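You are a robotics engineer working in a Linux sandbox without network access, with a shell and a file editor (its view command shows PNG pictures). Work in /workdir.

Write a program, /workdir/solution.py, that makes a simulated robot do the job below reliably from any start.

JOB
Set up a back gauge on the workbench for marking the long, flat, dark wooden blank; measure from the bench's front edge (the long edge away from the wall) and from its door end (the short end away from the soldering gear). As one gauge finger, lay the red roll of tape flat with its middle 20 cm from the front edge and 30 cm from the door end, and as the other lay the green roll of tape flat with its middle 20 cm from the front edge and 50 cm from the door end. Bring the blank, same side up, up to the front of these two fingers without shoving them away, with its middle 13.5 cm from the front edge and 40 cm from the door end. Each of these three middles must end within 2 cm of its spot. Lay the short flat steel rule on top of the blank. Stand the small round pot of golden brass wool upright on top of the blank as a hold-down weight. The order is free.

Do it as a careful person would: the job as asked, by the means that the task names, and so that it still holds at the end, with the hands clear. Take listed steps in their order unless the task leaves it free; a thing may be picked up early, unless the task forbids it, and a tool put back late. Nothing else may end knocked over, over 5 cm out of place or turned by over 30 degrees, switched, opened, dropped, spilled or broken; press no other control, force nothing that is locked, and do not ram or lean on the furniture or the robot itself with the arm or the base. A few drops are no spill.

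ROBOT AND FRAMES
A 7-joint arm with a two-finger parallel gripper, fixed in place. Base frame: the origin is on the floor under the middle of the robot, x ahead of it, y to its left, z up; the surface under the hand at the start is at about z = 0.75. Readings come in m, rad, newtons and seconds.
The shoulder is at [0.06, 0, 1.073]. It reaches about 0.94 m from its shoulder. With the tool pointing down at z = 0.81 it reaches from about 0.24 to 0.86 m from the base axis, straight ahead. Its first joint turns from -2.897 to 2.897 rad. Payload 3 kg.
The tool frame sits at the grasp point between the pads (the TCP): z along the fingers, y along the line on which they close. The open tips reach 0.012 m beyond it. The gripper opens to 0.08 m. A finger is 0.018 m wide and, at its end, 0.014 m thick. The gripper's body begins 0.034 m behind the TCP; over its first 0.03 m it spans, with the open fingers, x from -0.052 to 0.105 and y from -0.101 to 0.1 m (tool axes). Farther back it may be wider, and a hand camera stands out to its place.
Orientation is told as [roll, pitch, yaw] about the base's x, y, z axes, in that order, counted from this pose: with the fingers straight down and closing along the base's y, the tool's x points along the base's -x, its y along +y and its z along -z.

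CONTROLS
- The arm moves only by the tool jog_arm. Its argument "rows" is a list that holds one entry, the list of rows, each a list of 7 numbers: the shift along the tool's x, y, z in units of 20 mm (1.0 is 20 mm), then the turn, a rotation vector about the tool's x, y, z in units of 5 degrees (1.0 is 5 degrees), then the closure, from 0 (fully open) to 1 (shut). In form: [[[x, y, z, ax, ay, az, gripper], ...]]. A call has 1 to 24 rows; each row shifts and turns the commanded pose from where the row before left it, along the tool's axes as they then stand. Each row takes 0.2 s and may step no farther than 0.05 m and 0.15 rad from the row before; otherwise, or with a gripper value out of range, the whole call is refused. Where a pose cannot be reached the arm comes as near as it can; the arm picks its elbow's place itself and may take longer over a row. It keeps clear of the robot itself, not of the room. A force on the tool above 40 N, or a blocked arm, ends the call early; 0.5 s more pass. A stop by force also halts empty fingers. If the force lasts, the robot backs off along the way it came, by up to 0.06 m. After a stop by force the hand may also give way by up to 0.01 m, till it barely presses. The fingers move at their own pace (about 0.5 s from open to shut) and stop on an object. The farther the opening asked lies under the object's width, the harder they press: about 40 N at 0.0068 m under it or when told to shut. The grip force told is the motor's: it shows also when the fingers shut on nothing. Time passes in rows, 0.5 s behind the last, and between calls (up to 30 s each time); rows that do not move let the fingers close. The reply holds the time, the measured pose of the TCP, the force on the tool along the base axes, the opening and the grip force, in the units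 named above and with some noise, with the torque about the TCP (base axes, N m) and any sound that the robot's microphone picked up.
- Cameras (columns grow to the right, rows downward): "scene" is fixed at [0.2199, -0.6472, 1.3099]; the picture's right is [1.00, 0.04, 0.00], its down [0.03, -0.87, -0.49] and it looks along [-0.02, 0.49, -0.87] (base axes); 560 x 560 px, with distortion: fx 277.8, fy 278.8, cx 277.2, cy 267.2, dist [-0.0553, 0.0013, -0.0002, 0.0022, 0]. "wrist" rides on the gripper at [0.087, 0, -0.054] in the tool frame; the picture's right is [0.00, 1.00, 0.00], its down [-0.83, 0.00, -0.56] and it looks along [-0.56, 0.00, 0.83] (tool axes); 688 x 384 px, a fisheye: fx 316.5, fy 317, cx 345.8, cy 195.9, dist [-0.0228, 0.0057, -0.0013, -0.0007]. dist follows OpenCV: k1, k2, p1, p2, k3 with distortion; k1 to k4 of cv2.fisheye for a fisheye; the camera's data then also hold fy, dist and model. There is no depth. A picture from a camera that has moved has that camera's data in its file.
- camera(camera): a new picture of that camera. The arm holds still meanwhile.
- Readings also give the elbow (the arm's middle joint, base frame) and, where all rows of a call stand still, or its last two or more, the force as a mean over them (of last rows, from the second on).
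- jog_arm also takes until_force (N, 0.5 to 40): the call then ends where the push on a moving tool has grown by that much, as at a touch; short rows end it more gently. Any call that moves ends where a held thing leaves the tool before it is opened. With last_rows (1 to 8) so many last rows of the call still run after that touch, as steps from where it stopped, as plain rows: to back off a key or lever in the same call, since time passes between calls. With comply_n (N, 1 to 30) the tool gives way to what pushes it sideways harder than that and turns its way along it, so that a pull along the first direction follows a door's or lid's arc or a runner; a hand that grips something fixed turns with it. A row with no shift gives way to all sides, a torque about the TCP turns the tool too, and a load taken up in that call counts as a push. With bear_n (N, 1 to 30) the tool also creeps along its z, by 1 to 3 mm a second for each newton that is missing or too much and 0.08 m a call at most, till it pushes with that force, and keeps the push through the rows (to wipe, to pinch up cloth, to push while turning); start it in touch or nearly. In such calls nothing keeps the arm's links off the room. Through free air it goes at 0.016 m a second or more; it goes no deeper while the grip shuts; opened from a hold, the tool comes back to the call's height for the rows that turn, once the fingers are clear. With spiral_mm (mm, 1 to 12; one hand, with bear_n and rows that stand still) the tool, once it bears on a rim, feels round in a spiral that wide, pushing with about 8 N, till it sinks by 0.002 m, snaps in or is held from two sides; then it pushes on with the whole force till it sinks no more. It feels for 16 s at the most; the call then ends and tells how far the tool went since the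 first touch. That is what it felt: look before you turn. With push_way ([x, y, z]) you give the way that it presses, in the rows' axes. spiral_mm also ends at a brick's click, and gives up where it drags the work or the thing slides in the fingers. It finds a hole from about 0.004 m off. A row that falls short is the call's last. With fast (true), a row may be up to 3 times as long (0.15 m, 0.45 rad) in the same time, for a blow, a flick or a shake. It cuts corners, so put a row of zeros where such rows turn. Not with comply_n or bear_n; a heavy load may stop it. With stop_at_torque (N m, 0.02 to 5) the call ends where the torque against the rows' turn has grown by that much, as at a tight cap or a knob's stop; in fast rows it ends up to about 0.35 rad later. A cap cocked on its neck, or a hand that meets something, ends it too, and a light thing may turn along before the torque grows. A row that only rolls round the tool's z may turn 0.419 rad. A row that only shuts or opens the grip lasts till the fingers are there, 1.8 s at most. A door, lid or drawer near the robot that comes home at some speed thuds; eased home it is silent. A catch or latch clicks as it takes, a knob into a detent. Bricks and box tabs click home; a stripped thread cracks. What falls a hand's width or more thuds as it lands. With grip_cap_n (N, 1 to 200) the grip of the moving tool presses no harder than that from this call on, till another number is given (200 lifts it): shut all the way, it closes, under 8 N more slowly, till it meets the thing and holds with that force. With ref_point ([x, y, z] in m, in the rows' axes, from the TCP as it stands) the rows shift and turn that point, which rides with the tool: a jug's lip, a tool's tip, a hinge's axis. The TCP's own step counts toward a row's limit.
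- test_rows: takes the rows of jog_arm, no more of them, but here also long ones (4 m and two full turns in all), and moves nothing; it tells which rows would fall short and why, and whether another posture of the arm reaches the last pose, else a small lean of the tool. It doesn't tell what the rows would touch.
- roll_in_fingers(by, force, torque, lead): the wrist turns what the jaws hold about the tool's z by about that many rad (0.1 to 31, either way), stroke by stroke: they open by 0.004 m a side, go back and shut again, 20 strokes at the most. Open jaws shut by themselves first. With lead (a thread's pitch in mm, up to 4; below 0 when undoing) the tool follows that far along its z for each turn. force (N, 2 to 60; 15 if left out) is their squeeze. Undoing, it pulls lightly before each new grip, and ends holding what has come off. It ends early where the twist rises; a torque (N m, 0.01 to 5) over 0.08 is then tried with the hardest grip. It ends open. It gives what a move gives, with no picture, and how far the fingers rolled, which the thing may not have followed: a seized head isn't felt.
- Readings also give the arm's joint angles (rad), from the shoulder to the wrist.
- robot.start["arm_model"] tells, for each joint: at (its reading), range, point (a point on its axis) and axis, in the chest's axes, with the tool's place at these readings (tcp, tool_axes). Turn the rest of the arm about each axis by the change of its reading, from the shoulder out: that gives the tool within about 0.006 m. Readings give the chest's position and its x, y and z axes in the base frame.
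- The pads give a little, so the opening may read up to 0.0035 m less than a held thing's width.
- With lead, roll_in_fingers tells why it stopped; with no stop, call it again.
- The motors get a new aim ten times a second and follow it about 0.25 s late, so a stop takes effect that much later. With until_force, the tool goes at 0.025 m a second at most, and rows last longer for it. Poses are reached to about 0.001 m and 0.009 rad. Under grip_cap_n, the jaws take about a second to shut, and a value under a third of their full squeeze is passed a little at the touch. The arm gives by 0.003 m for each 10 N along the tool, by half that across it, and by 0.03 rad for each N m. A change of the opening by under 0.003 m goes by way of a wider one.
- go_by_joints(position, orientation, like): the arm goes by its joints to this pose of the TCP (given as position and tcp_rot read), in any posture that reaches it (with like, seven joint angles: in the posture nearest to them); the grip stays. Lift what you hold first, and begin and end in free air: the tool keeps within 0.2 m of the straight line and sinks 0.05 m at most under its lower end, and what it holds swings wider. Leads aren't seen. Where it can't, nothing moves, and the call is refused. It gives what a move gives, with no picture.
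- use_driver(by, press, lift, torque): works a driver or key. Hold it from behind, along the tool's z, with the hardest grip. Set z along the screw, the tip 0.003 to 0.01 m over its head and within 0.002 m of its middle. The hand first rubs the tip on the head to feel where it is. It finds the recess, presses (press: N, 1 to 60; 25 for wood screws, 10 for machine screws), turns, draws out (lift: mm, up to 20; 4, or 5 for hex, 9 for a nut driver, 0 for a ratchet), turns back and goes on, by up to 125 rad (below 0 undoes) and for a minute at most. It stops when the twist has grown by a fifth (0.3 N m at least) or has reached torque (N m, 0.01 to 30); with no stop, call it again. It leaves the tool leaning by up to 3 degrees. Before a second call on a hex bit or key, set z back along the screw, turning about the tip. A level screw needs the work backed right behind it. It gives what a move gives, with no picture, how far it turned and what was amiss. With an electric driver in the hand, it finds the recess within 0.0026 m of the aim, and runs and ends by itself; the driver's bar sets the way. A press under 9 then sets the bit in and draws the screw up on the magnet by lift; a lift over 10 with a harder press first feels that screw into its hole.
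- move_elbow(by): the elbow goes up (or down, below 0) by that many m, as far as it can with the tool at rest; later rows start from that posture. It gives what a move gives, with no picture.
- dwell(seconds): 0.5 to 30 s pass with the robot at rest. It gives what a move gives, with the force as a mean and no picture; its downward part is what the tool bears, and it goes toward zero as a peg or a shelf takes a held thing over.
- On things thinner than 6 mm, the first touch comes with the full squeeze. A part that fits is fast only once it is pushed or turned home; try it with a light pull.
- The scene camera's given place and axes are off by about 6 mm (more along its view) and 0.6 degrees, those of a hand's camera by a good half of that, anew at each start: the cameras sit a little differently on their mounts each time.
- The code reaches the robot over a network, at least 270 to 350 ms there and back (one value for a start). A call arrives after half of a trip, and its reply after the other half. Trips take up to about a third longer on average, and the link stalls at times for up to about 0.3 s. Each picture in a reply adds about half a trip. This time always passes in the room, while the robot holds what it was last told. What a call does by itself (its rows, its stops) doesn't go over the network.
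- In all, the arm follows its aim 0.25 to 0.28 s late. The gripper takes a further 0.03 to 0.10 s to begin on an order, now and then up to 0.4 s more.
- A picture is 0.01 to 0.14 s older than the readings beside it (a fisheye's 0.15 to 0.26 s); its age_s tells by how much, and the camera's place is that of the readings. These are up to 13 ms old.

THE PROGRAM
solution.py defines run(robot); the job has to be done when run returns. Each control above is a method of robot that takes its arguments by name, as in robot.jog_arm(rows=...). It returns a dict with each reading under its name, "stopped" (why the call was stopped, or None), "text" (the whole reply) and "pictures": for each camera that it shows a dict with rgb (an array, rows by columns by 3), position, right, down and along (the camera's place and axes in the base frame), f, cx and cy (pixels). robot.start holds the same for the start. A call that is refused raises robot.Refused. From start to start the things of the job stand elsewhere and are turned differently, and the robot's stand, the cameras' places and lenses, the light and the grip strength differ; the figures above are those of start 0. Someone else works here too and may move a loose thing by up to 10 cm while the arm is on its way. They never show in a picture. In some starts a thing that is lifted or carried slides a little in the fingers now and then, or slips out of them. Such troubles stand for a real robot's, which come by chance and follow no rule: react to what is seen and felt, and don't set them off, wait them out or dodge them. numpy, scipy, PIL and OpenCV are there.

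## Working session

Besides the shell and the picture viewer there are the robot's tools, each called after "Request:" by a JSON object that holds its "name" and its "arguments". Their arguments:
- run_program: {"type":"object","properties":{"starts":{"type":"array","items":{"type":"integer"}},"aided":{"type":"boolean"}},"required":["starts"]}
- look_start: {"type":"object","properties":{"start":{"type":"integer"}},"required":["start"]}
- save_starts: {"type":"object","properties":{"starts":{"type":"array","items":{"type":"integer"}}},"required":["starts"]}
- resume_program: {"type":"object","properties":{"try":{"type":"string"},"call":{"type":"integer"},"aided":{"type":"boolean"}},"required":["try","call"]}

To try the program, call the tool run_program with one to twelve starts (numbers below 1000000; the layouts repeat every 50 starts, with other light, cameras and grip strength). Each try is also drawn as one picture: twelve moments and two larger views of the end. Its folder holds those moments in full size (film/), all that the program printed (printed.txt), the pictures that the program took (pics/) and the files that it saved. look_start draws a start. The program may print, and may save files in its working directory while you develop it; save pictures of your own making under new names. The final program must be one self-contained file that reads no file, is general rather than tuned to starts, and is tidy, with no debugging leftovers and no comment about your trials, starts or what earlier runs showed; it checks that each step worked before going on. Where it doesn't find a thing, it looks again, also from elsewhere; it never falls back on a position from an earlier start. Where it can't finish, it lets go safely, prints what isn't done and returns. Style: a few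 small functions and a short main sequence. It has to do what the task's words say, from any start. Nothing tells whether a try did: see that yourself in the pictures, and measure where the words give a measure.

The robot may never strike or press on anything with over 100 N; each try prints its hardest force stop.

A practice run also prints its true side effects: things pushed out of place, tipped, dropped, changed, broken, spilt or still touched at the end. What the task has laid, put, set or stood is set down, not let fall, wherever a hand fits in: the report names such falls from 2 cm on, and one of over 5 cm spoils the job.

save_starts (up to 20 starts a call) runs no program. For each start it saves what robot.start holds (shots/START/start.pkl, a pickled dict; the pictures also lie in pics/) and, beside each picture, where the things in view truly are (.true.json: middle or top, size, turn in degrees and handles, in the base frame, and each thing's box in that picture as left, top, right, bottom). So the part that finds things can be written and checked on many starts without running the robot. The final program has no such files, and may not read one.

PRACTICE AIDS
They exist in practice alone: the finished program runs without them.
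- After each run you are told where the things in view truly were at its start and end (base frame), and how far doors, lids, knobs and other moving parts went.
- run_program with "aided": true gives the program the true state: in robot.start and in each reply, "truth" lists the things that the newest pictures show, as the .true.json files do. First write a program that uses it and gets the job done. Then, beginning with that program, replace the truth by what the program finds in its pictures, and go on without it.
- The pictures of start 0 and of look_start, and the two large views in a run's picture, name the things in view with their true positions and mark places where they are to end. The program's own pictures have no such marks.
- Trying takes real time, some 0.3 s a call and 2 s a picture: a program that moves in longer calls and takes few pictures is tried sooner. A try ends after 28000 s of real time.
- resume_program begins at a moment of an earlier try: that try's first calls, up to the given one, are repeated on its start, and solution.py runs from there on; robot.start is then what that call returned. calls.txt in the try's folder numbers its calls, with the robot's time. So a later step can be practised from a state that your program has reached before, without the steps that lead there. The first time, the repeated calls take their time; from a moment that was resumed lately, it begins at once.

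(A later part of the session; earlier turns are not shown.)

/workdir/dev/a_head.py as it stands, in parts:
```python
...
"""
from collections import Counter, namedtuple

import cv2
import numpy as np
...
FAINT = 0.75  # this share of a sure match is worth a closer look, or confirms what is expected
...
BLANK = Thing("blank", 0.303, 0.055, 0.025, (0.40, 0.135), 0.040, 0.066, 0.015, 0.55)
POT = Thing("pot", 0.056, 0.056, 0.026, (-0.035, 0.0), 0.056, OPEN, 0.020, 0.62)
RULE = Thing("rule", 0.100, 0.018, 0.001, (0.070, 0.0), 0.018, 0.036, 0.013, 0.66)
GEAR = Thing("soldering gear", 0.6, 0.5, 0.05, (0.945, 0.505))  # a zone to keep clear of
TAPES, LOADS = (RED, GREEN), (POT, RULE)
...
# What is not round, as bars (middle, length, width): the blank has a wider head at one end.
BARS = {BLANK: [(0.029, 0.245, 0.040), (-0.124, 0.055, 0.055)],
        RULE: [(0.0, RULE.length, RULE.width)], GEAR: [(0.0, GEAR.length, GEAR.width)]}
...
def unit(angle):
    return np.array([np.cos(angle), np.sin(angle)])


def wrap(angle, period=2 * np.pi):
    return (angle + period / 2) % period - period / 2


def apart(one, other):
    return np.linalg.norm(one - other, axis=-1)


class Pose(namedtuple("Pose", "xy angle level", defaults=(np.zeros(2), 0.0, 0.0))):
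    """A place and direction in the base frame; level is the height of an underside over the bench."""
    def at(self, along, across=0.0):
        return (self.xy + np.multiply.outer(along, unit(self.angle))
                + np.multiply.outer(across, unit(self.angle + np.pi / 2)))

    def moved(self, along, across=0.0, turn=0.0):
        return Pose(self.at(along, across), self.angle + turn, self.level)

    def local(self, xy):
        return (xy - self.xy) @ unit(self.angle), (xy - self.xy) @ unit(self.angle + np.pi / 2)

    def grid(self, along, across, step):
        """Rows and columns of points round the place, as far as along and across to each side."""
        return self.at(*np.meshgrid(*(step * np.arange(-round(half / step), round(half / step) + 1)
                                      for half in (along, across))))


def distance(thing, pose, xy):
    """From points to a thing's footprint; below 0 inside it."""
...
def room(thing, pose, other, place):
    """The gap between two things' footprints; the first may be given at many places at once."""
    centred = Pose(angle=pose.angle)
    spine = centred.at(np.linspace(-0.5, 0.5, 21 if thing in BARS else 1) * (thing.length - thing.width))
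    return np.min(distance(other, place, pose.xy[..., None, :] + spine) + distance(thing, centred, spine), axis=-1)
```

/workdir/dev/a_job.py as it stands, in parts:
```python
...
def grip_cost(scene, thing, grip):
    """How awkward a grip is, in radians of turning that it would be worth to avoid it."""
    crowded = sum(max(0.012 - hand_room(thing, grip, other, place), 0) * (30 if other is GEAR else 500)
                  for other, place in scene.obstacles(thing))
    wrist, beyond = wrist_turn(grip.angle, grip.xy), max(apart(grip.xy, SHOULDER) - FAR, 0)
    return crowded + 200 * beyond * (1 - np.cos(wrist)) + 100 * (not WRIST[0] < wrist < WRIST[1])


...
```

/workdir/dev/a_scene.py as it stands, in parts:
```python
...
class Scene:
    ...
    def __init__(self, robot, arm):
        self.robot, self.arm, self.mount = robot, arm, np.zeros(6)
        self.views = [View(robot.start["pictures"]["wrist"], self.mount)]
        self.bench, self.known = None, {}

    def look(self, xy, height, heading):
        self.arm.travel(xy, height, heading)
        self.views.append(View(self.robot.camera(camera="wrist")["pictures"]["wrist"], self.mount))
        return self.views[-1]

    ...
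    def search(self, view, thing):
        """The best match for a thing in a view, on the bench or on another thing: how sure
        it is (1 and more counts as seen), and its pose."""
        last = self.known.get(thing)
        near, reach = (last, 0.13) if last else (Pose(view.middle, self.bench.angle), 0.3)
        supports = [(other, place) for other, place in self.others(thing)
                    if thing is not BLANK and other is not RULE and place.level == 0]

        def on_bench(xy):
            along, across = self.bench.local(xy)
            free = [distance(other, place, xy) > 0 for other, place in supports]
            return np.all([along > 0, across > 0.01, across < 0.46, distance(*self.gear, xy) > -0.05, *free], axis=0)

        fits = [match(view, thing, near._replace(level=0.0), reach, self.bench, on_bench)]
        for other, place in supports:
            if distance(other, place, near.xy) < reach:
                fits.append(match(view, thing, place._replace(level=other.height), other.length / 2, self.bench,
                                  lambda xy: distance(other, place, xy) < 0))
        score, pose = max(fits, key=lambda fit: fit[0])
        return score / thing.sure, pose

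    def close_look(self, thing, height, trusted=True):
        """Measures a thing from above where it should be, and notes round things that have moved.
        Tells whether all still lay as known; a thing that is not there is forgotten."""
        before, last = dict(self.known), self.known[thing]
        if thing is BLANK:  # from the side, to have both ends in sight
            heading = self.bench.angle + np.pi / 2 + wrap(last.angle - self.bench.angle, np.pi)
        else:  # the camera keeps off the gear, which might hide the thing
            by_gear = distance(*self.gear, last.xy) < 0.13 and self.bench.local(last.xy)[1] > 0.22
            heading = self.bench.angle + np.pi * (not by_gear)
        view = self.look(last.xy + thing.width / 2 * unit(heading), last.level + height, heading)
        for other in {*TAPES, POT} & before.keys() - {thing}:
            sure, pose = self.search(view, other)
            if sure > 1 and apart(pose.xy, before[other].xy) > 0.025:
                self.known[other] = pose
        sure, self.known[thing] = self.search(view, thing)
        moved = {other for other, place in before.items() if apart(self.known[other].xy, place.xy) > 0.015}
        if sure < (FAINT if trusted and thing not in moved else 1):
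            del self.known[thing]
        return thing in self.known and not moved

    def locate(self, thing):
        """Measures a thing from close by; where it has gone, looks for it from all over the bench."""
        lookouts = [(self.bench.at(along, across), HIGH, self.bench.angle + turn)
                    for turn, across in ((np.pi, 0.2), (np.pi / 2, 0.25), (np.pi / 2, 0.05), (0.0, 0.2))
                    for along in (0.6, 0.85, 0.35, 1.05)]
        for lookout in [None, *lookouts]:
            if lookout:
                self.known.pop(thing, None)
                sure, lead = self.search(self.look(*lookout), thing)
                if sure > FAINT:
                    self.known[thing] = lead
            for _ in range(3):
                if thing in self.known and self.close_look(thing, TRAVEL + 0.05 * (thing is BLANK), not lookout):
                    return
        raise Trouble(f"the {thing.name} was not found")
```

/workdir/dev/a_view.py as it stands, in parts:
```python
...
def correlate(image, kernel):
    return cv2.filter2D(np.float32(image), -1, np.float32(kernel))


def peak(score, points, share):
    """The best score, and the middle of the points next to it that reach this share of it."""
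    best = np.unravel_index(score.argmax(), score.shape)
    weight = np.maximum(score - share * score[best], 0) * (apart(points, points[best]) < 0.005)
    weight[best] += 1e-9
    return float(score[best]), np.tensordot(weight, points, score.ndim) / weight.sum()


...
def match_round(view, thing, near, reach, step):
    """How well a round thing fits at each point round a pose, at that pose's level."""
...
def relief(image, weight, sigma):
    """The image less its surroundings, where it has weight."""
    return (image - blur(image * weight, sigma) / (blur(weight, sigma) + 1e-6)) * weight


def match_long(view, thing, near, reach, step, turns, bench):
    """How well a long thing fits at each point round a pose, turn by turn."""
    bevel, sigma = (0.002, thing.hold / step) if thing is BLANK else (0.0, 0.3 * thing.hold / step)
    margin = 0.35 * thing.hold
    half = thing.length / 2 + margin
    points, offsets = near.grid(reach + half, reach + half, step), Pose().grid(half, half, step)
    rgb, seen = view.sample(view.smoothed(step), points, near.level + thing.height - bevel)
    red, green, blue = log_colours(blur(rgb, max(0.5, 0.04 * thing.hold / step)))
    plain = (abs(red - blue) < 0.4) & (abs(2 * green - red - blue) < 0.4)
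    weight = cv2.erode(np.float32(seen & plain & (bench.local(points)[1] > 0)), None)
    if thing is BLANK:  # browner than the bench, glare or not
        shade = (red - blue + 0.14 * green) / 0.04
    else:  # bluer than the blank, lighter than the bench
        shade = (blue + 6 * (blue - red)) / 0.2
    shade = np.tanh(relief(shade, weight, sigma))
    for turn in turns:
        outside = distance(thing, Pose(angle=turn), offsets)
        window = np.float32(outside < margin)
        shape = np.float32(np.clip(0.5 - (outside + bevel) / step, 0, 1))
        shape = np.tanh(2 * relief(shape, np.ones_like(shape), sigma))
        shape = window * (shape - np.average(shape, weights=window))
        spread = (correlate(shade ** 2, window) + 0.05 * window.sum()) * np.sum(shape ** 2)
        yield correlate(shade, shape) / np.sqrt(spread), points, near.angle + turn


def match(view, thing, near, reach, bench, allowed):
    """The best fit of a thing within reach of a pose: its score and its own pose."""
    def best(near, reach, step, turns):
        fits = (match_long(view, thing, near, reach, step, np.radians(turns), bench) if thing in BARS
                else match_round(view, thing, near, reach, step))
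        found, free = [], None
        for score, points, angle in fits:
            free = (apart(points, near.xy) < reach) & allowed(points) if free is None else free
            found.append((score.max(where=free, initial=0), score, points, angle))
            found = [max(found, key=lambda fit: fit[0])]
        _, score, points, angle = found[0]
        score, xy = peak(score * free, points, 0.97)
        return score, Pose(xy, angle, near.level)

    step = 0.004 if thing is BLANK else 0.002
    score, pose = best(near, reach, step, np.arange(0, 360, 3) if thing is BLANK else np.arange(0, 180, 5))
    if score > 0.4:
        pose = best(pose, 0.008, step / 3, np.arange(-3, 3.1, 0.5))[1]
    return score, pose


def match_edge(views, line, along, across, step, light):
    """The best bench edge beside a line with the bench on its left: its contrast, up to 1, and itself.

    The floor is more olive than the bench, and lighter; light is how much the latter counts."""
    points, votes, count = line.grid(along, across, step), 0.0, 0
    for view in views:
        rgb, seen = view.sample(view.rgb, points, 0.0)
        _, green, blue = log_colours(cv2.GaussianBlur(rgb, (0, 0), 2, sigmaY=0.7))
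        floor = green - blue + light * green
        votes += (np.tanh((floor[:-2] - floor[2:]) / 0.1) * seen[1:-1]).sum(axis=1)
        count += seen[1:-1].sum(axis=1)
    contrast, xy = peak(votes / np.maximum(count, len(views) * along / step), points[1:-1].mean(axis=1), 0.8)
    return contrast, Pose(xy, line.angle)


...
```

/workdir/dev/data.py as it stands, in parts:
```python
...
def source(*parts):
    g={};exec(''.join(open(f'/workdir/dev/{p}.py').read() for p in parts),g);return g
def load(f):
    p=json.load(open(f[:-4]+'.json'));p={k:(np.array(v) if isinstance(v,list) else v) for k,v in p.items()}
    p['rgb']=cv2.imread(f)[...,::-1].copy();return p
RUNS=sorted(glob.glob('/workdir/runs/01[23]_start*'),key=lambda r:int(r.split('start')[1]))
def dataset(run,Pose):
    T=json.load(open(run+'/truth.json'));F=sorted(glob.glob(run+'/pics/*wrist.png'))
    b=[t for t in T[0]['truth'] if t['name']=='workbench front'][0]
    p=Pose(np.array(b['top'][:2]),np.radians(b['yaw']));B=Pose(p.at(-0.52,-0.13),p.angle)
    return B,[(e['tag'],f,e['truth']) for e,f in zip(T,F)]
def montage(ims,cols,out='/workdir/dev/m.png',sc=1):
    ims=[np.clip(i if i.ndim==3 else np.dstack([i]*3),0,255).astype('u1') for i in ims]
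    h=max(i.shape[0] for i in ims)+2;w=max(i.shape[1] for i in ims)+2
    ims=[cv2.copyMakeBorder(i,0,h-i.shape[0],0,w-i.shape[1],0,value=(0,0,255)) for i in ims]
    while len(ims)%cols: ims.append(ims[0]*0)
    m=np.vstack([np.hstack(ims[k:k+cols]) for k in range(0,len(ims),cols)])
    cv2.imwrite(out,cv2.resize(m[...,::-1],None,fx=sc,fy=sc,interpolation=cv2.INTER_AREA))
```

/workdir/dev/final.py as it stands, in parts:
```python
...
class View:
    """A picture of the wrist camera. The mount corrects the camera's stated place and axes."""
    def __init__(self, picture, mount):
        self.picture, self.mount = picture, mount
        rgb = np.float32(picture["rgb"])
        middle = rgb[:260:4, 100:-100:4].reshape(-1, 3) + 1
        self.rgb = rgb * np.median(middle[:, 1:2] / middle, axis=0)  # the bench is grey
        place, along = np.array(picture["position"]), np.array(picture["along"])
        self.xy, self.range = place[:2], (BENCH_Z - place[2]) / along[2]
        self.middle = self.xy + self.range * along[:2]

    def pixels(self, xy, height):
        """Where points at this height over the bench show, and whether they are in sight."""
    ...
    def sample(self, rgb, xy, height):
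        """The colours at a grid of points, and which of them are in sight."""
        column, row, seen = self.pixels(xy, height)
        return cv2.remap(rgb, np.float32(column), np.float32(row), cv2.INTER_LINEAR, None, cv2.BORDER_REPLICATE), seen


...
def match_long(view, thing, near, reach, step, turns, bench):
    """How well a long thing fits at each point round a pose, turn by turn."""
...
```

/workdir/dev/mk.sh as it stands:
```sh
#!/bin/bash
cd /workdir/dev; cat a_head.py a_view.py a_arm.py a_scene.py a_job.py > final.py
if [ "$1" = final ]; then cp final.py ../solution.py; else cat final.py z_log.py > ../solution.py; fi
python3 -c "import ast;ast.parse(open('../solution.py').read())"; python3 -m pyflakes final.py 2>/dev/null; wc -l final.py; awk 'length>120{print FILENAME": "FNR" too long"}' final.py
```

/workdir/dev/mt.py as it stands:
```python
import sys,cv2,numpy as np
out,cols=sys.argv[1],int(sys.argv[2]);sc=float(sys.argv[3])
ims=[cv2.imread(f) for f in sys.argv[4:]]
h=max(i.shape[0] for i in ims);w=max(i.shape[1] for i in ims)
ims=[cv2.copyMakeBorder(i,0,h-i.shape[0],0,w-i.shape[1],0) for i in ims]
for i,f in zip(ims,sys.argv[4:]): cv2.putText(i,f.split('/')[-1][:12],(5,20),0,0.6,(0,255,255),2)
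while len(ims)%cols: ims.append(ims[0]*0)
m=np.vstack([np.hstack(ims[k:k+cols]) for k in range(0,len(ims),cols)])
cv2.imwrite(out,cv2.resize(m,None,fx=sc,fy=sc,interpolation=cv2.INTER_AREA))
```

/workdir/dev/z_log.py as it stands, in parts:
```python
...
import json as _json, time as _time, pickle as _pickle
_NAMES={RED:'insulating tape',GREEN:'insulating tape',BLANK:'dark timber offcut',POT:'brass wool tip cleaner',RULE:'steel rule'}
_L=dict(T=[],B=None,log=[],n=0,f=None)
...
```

View /workdir/runs/019_start22/film.png

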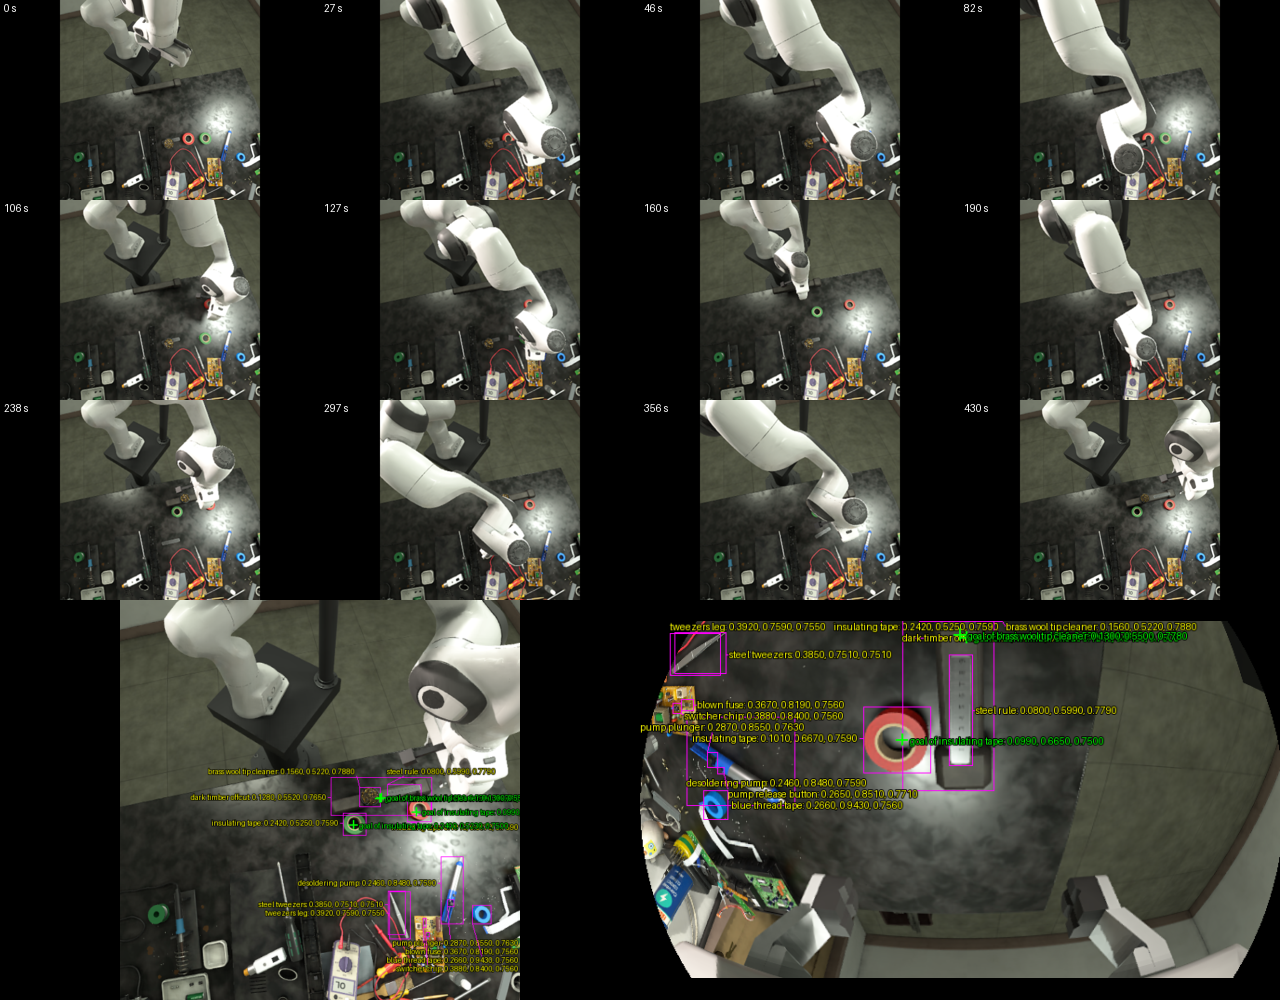

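```bash
cd /workdir/runs; ls 019_start8/pics | head -5; A=($(ls 019_start8/pics/*wrist.png)); B=($(ls 019_start22/pics/*wrist.png)); python3 ../dev/mt.py ../dev/m.png 2 1 ${A[48]} ${A[52]} ${A[50]} ${A[51]} ${B[29]} ${B[49]}
```

```text
000_scene.json
000_scene.png
000_wrist.json
000_wrist.png
002_wrist.json
```

View /workdir/dev/m.png

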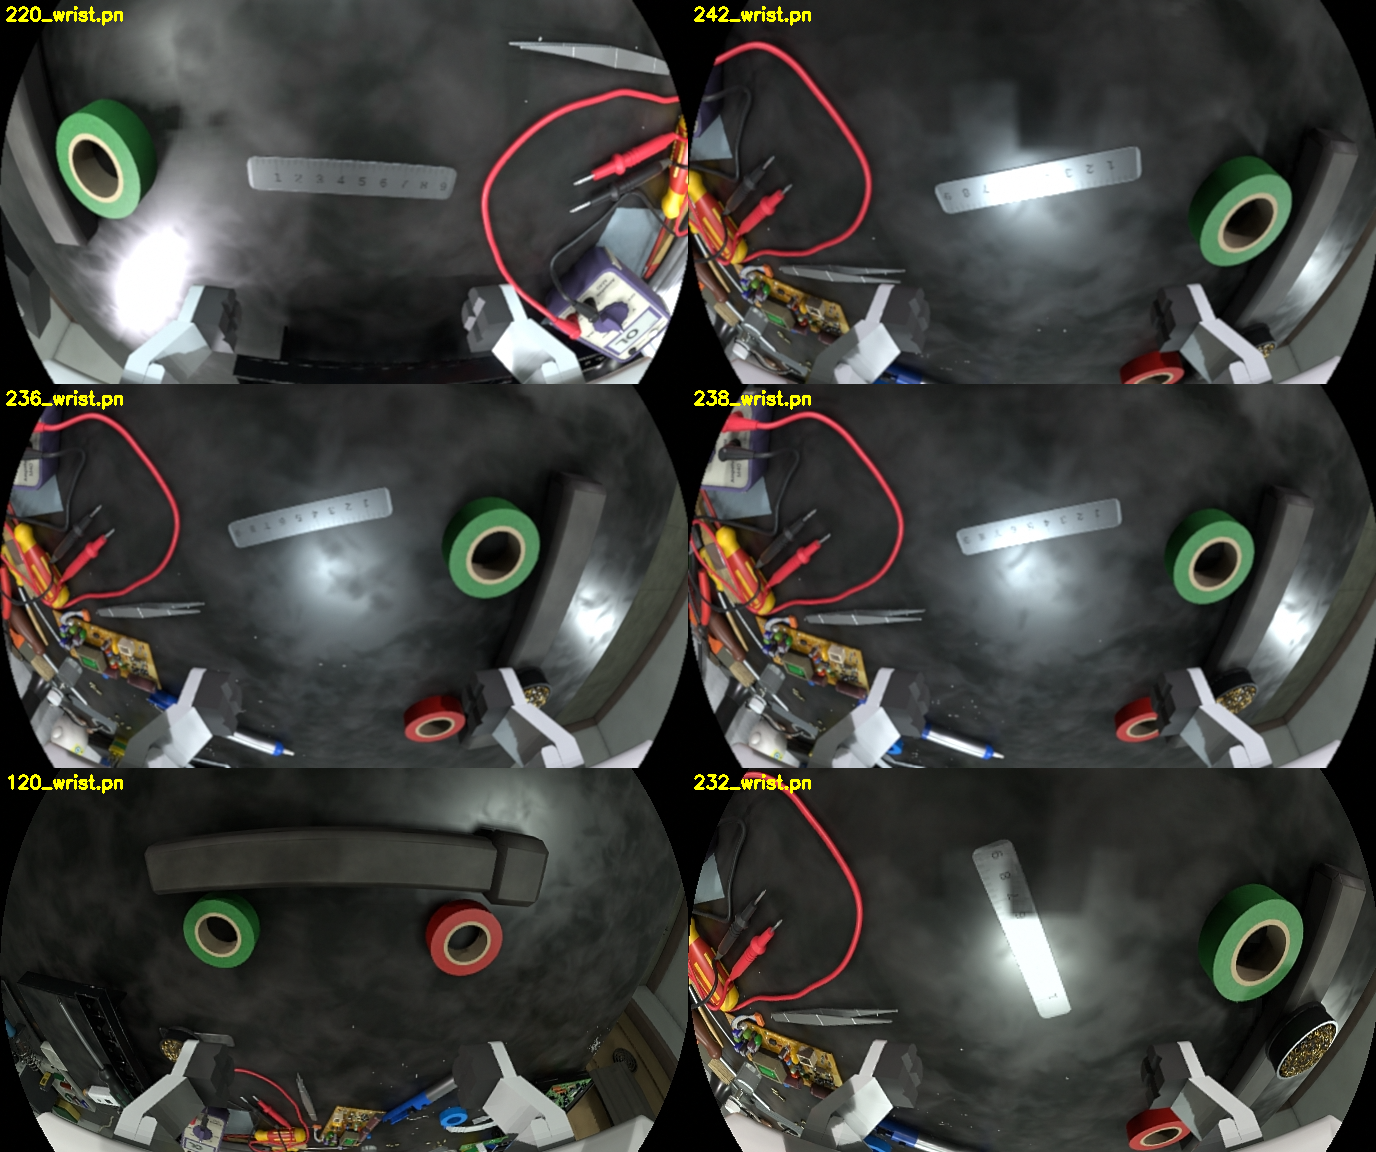

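```bash
cd /workdir/dev; cat >> data.py <<'E'
def newruns(pat='0[1-9][0-9]_start*'):
    import os
    return [r for r in sorted(glob.glob('/workdir/runs/'+pat)) if os.path.exists(r+'/state.pkl')]
def newset(run,Pose):
    S=pickle.load(open(run+'/state.pkl','rb'));T=json.load(open(run+'/truth.json'));F=sorted(glob.glob(run+'/pics/*wrist.png'))[1:]
    return Pose(*S['bench']),S['mount'],[(k+1,f,t) for k,(f,t) in enumerate(zip(F,T))]
def allsets(Pose):
    M=pickle.load(open('/workdir/dev/mounts.pkl','rb'))
    for r in RUNS:
        B,D=dataset(r,Pose);yield r,B,M[r],[d for d in D if not d[0].startswith(('held','lost','start'))]
    for r in newruns():
        yield (r,*newset(r,Pose))
E
cat > t12.py <<'E'
from data import *
G=source('a_head','a_view');globals().update(G)
C=[]
for r,B,m,D in allsets(Pose):
    for tag,f,T in D:
        c=[t for t in T if t['name']=='dark timber offcut']
        if not c: continue
        j=json.load(open(f[:-4]+'.json'));tp=Pose(np.array(c[0]['centre'][:2]),np.radians(c[0]['yaw']))
        al=np.array(j['along'])
        if abs(al[:2]@unit(tp.angle))>0.15 or abs(tp.local(np.array(j['position'][:2]))[0])>0.04 or j['position'][2]>0.99: continue
        v=View(load(f),m)
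        if v.pixels(tp.at(np.linspace(-.165,.165,10)),.025)[2].all(): C.append((v,tp,B,r[-12:],tag))
ims=[];seen=set()
for v,tp,B,r,tag in C:
    s=[max(x[0].max() for x in match_long(v,BLANK,tp,0.008,0.0013,np.radians([-2,-1,0,1,2])+t,B)) for t in(0,np.pi)]
    rgb,_=v.sample(v.rgb,tp.grid(0.17,0.045,0.001),0.025)
    key=(r,round(v.range,1),B.local(tp.xy)[0]<0.45)
    if key in seen: continue
    seen.add(key)
    im=np.clip(np.log(rgb+6)-np.log(np.median(rgb)+6),-1,1)*127+128;im=im.astype('u1').copy();cv2.putText(im,f'{s[0]:.2f} {s[0]-s[1]:+.2f} {r} {tag}',(2,10),0,.35,(255,255,0));ims.append(im)
print(len(ims));montage(ims,4,sc=1.0)
E
python3 t12.py
```

```text
35
```

View /workdir/dev/m.png

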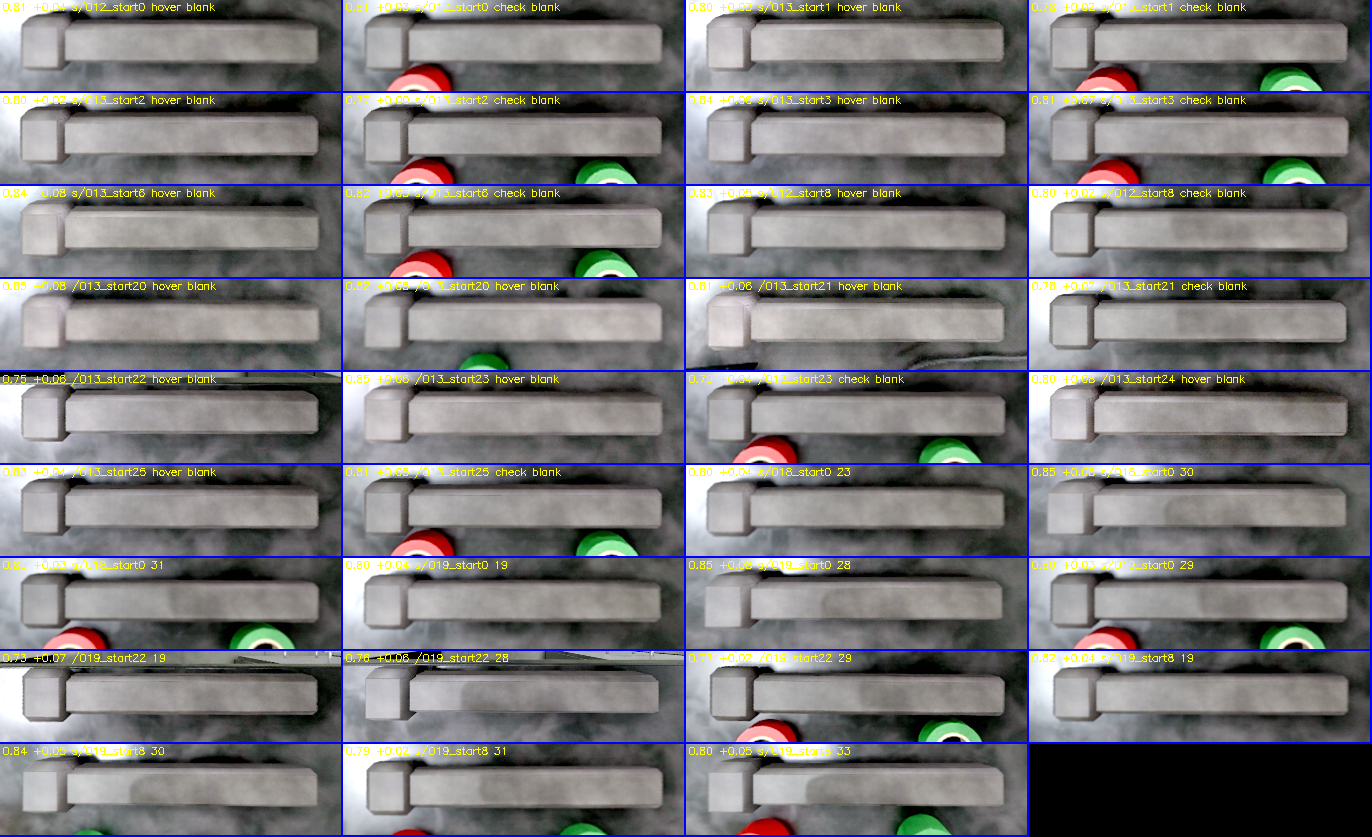

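```bash
cd /workdir/dev; python3 - <<'E'
s=open('a_head.py').read()
s=s.replace("[(0.029, 0.245, 0.040), (-0.124, 0.055, 0.055)]","[(0.0, BLANK.length, BLANK.hold), (-0.1285, 0.046, BLANK.width)]")
open('a_head.py','w').write(s)
s=open('a_view.py').read()
s=s.replace('''    if thing is BLANK:  # browner than the bench, glare or not
        shade = (red - blue + 0.14 * green) / 0.04
    else:  # bluer than the blank, lighter than the bench
        shade = (blue + 6 * (blue - red)) / 0.2
    shade = np.tanh(relief(shade, weight, sigma))
''','''    if thing is BLANK:  # browner than the bench, glare or not
        shades = [(red - blue + 0.14 * green) / 0.04]
    else:  # bluer than what it lies on or, in a glare, only lighter
        shades = [(blue + 6 * (blue - red)) / 0.2, green / 0.15]
    shades = [np.tanh(relief(shade, weight, sigma)) for shade in shades]
''').replace('''        spread = (correlate(shade ** 2, window) + 0.05 * window.sum()) * np.sum(shape ** 2)
        yield correlate(shade, shape) / np.sqrt(spread), points, near.angle + turn
''','''        for shade in shades:
            spread = (correlate(shade ** 2, window) + 0.05 * window.sum()) * np.sum(shape ** 2)
            yield correlate(shade, shape) / np.sqrt(spread), points, near.angle + turn
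''')
a=s.index('def match(view');b=s.index('def match_edge')
s=s[:a]+'''def match(view, thing, near, reach, bench, allowed):
    """The best fit of a thing within reach of a pose, first coarse and then fine: its score and its pose."""
    def best(near, reach, step, turns):
        fits = (match_long(view, thing, near, reach, step, np.radians(turns), bench) if thing in BARS
                else match_round(view, thing, near, reach, step))
        first = next(fits)
        free = (apart(first[1], near.xy) < reach) & allowed(first[1])
        score, points, angle = max(chain([first], fits), key=lambda fit: np.max(fit[0] * free))
        score, xy = peak(score * free, points, 0.97)
        return score, Pose(xy, angle, near.level)

    step, slews = 0.004 if thing is BLANK else 0.002, np.arange(-3, 3.1, 0.5)
    score, pose = best(near, reach, step, np.arange(0, 180, 3 if thing is BLANK else 5))
    if score > 0.4:
        fine_score, pose = best(pose, 0.012, step / 3, [*slews, *slews + 180] if thing is BLANK else slews)
        score = fine_score if thing is BLANK else score
    return score, pose


'''+s[b:]
open('a_view.py','w').write(s)
s=open('a_head.py').read()
s=s.replace("from collections import Counter, namedtuple\n","from collections import Counter, namedtuple\nfrom itertools import chain\n")
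open('a_head.py','w').write(s)
E
cat > t13.py <<'E'
from data import *
import time
from multiprocessing import Pool
cv2.setNumThreads(1)
G=source('a_head','a_view');globals().update(G)
th,name=dict(b=(BLANK,'dark timber offcut'),r=(RULE,'steel rule'),p=(POT,'brass wool tip cleaner'))[sys.argv[1]]
def one(a):
    r,B,m,D=a;R=[];gear=B.moved(*GEAR.spot)
    def allowed(xy):
        u,v=B.local(xy);return (u>0)&(v>0.01)&(v<0.46)&(distance(GEAR,gear,xy)>-0.05)
    for tag,f,T in D[:75]:
        c=[t for t in T if t['name']==name];pot=[t for t in T if t['name'].startswith('brass')]
        j=json.load(open(f[:-4]+'.json'));al=np.array(j['along'])
        if not c: continue
        tp=Pose(np.array(c[0]['centre'][:2]),np.radians(c[0]['yaw']),0.025 if c[0]['foot_top_z'][0]>.77 else 0)
        if th is BLANK and (abs(al[:2]@unit(tp.angle))>0.15 or abs(tp.local(np.array(j['position'][:2]))[0])>0.04 or j['position'][2]>0.99): continue
        if th is RULE and pot and room(RULE,tp,POT,Pose(np.array(pot[0]['centre'][:2])))<0: continue
        v=View(load(f),m)
        if not v.pixels(tp.at(np.linspace(-.52,.52,10)*th.length),tp.level+th.height)[2].all() or apart(tp.xy,v.middle)>0.25: continue
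        close=apart(tp.xy,v.middle)<0.1 and v.range<0.26
        s,p=match(v,th,tp.moved(0.003,0.001,0.02),0.13,B,allowed)
        fs,fp=match(v,th,Pose(v.middle,0.,0.),0.3,B,lambda xy:allowed(xy)&(distance(th,tp,xy)>0.05)) if len(sys.argv)>2 else (0,p)
        fl=0
        if th is BLANK:
            q=[max(x[0].max() for x in match_long(v,BLANK,tp,0.008,0.0013,np.radians([-1,0,1])+t,B)) for t in(0,np.pi)];fl=q[0]-q[1]
        R.append((s,tp.level,close,*np.array(tp.local(p.xy))*1000,np.degrees(wrap(p.angle-tp.angle,2*np.pi if th is BLANK else np.pi)),fl,fs,*B.local(fp.xy),r[-11:],f[-13:-10]))
    return R
t0=time.time()
with Pool(2) as P: R=sum(P.map(one,list(allsets(Pose))),[])
print(th.name,time.time()-t0,len(R));np.set_printoptions(precision=2)
for lev in(0,0.025):
  for cl in(1,0):
    S=[r for r in R if r[1]==lev and r[2]==cl]
    if not S: continue
    A=np.array([r[:8] for r in S],float);print('level',lev,'close',cl,len(S),'score',np.percentile(A[:,0],[0,5,25,50]),'err',np.percentile(A[:,3:6],[0,5,50,95,100],axis=0).T.round(1).tolist(),'flip',np.percentile(A[:,6],[0,10,50]),'false',np.percentile(A[:,7],[50,90,100]))
    for b in sorted(S)[:3]: print('    low',np.array(b[:7]),b[10:])
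for b in sorted(R,key=lambda r:-r[7])[:5]: print('  false',np.array(b[7:10]),b[2],b[10:])
E
python3 t13.py b 1; python3 t13.py r 1
```

```text
Traceback (most recent call last):
  File "/workdir/dev/t13.py", line 29, in <module>
    with Pool(2) as P: R=sum(P.map(one,list(allsets(Pose))),[])
                             ~~~~~^^^^^^^^^^^^^^^^^^^^^^^^^
_pickle.PicklingError: Can't pickle <class 'Pose'>: attribute lookup Pose on builtins failed
Traceback (most recent call last):
  File "/workdir/dev/t13.py", line 29, in <module>
    with Pool(2) as P: R=sum(P.map(one,list(allsets(Pose))),[])
                             ~~~~~^^^^^^^^^^^^^^^^^^^^^^^^^
_pickle.PicklingError: Can't pickle <class 'Pose'>: attribute lookup Pose on builtins failed
```

```bash
cd /workdir/dev; python3 - <<'E'
s=open('a_view.py').read()
a=s.index("    step, slews = 0.004");b=s.index("def match_edge")
s=s[:a]+'''    step, ends = (0.004, [0, 180]) if thing is BLANK else (0.002, [0])
    score, pose = best(near, reach, step, np.add.outer(ends, np.arange(0, 180, 4)).ravel())
    if score > 0.4:
        pose = best(pose, 0.01, step / 3, np.add.outer(ends, np.arange(-3, 3.1, 0.5)).ravel())[1]
    return score, pose


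'''+s[b:]
open('a_view.py','w').write(s)
s=open('t13.py').read()
s=s.replace("r,B,m,D=a;","r,B,m,D=SETS[a];").replace("t0=time.time()\n","t0=time.time();SETS=list(allsets(Pose))\n").replace("list(allsets(Pose))),[])","range(len(SETS)),1),[])")
open('t13.py','w').write(s)
E
python3 t13.py b 1; python3 t13.py r 1
```

```text
blank 49.871344327926636 61
level 0 close 1 6 score [0.73 0.74 0.78 0.81] err [[-2.6, -2.6, -1.1, 1.1, 1.5], [-1.8, -1.8, -1.4, -1.2, -1.2], [-0.4, -0.4, -0.1, 0.1, 0.1]] flip [0.05 0.05 0.06] false [0.39 0.41 0.42]
    low [ 0.73  0.    1.   -1.55 -1.2   0.15  0.07] ('019_start22', '102')
    low [ 0.77  0.    1.   -0.69 -1.76 -0.35  0.05] ('/019_start8', '133')
    low [ 0.79  0.    1.   -0.33 -1.36 -0.35  0.05] ('013_start20', '152')
level 0 close 0 55 score [0.57 0.59 0.65 0.75] err [[-2.4, -0.9, 0.4, 1.4, 2.1], [-2.8, -2.1, -1.0, -0.4, -0.1], [-0.9, -0.9, -0.4, 53.7, 179.1]] flip [0.01 0.01 0.04] false [0.39 0.44 0.51]
    low [ 0.57  0.    0.    0.63 -1.72  0.15  0.04] ('/019_start0', '172')
    low [ 0.58  0.    0.    0.11 -1.08 -0.35  0.04] ('/019_start0', '181')
    low [ 0.59  0.    0.    0.91 -1.    0.15  0.01] ('019_start22', '262')
  false [0.51 0.83 0.3 ] False ('013_start24', '083')
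  false [0.47 1.12 0.21] False ('013_start20', '116')
  false [0.47 0.89 0.3 ] False ('013_start23', '070')
  false [0.46 1.18 0.21] False ('013_start21', '068')
  false [0.45 0.63 0.28] False ('/018_start0', '058')
rule 99.82959175109863 107
level 0 close 1 55 score [0.65 0.73 0.77 0.79] err [[-1.3, -0.8, -0.2, 0.2, 0.3], [-1.5, -1.1, -0.4, 0.4, 0.9], [-0.9, -0.4, -0.4, 0.3, 0.6]] flip [0. 0. 0.] false [0.51 0.61 0.67]
    low [ 0.65  0.    1.   -0.27 -0.4  -0.35  0.  ] ('019_start22', '232')
    low [ 0.72  0.    1.   -0.6  -0.41 -0.35  0.  ] ('/019_start8', '242')
    low [ 0.72  0.    1.   -0.18 -0.4   0.15  0.  ] ('019_start22', '227')
level 0 close 0 25 score [0.6  0.65 0.73 0.75] err [[-1.8, -0.9, 0.0, 1.7, 1.8], [-3.2, -2.5, -0.3, 0.5, 0.9], [-0.9, -0.4, -0.4, 0.6, 2.1]] flip [0. 0. 0.] false [0.55 0.59 0.6 ]
    low [ 0.6   0.    0.   -0.25  0.93  2.15  0.  ] ('/013_start2', '211')
    low [ 0.64  0.    0.   -0.1  -0.36 -0.35  0.  ] ('013_start20', '097')
    low [0.66 0.   0.   1.1  0.09 0.65 0.  ] ('013_start20', '008')
level 0.025 close 1 14 score [0.58 0.65 0.7  0.73] err [[-2.6, -2.6, -0.0, 1.1, 1.2], [-0.4, -0.4, 0.1, 0.5, 0.6], [-0.9, -0.5, -0.1, 0.6, 0.6]] flip [0. 0. 0.] false [0.4  0.44 0.56]
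    low [ 0.58  0.03  1.   -0.02  0.6  -0.35  0.  ] ('/019_start0', '178')
    low [ 0.69  0.03  1.   -0.61  0.26 -0.35  0.  ] ('019_start22', '264')
    low [ 0.7   0.03  1.   -0.75 -0.03  0.65  0.  ] ('/012_start8', '174')
level 0.025 close 0 13 score [0.56 0.57 0.6  0.63] err [[-1.3, -1.1, -0.2, 0.6, 0.7], [-0.7, -0.6, 0.5, 0.9, 1.1], [-0.4, -0.4, -0.4, 0.6, 0.6]] flip [0. 0. 0.] false [0.46 0.52 0.53]
    low [ 0.56  0.03  0.   -0.23 -0.51 -0.35  0.  ] ('/013_start3', '141')
    low [ 0.58  0.03  0.    0.73  0.11 -0.35  0.  ] ('013_start21', '161')
    low [0.59 0.03 0.   0.49 0.03 0.15 0.  ] ('/019_start0', '181')
  false [0.67 0.82 0.29] True ('013_start20', '197')
  false [0.66 0.82 0.3 ] True ('/013_start3', '116')
  false [0.65 0.82 0.3 ] True ('013_start23', '116')
  false [0.62 0.45 0.46] True ('/012_start8', '151')
  false [0.62 0.69 0.34] True ('/013_start2', '149')
```

```bash
cd /workdir/dev; python3 - <<'E'
s=open('a_view.py').read()
a=s.index("    step, ends = (0.004");b=s.index("def match_edge")
s=s[:a]+'''    step = 0.004 if thing is BLANK else 0.002
    ends = [0, 180] if thing is BLANK and view.range < 0.2 else [0]  # its head tells only from close by
    score, pose = best(near, reach, step, np.arange(-88, 90, 4))
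    if score > 0.4:
        pose = best(pose, 0.01, step / 3, np.add.outer(ends, np.arange(-3, 3.1, 0.5)).ravel())[1]
    return score, pose


'''+s[b:]
open('a_view.py','w').write(s)
s=open('a_scene.py').read()
s=s.replace("self.bench, self.known = None, {}","self.bench, self.known, self.misses = None, {}, []")
s=s.replace("free = [distance(other, place, xy) > 0 for","free = [distance(other, place, xy) > thing.width / 2 - 0.009 for").replace("xy) > -0.05, *free","xy) > -0.02, *free")
s=s.replace("score, pose = max(fits, key=lambda fit: fit[0])\n        return score / thing.sure","score, pose = max(fits, key=lambda fit: fit[0] + 0.12 * (fit[1].level == near.level))\n        return score / thing.sure")
a=s.index("    def close_look");b=s.index("    def locate")
s=s[:a]+'''    def best_heading(self, thing):
        """The way to look at a thing; after each look that missed it there, as in a glare, another."""
        last = self.known[thing]
        missed = sum(other is thing and apart(xy, last.xy) < 0.03 for other, xy in self.misses)
        if thing is BLANK:  # from the side, to have both ends in sight
            return self.bench.angle + wrap(last.angle - self.bench.angle, np.pi) + np.pi * (missed + 0.5)
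        by_gear = distance(*self.gear, last.xy) < 0.13 and self.bench.local(last.xy)[1] > 0.22
        return self.bench.angle + np.pi * (missed / 2 if by_gear else 1 - missed / 2)  # the gear might hide it

    def close_look(self, thing, height, trusted=True):
        """Measures a thing from above where it should be, and notes round things that have moved.
        Tells whether all still lay as known; a thing that is not there is forgotten."""
        before, last, heading = dict(self.known), self.known[thing], self.best_heading(thing)
        view = self.look(last.xy + thing.width / 2 * unit(heading), last.level + height, heading)
        for other in (*TAPES, POT):
            if other in before and other is not thing:
                sure, pose = self.search(view, other)
                if sure > 1 and apart(pose.xy, before[other].xy) > 0.025:
                    self.known[other] = pose
        sure, self.known[thing] = self.search(view, thing)
        moved = {other for other, place in before.items() if apart(self.known[other].xy, place.xy) > 0.015
                 or abs(wrap(self.known[other].angle - place.angle)) > 0.3 and other in BARS}
        if sure < (FAINT if trusted and thing not in moved else 1):
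            self.misses.append((thing, last.xy))
            del self.known[thing]
        return thing in self.known and not moved

'''+s[b:]
open('a_scene.py','w').write(s)
s=open('a_job.py').read()
s=s.replace("(30 if other is GEAR else 500)","(100 if other is GEAR else 500)")
open('a_job.py','w').write(s)
E
./mk.sh
cat > res.py <<'E'
"""summary of the end state of runs from the last truth lists"""
import sys,glob,re
for r in sorted(glob.glob('/workdir/runs/'+sys.argv[1]+'_start*')):
    print(r.split('/')[-1],open(r+'/printed.txt').read().strip()[-400:])
E
```

```text
799 final.py
```

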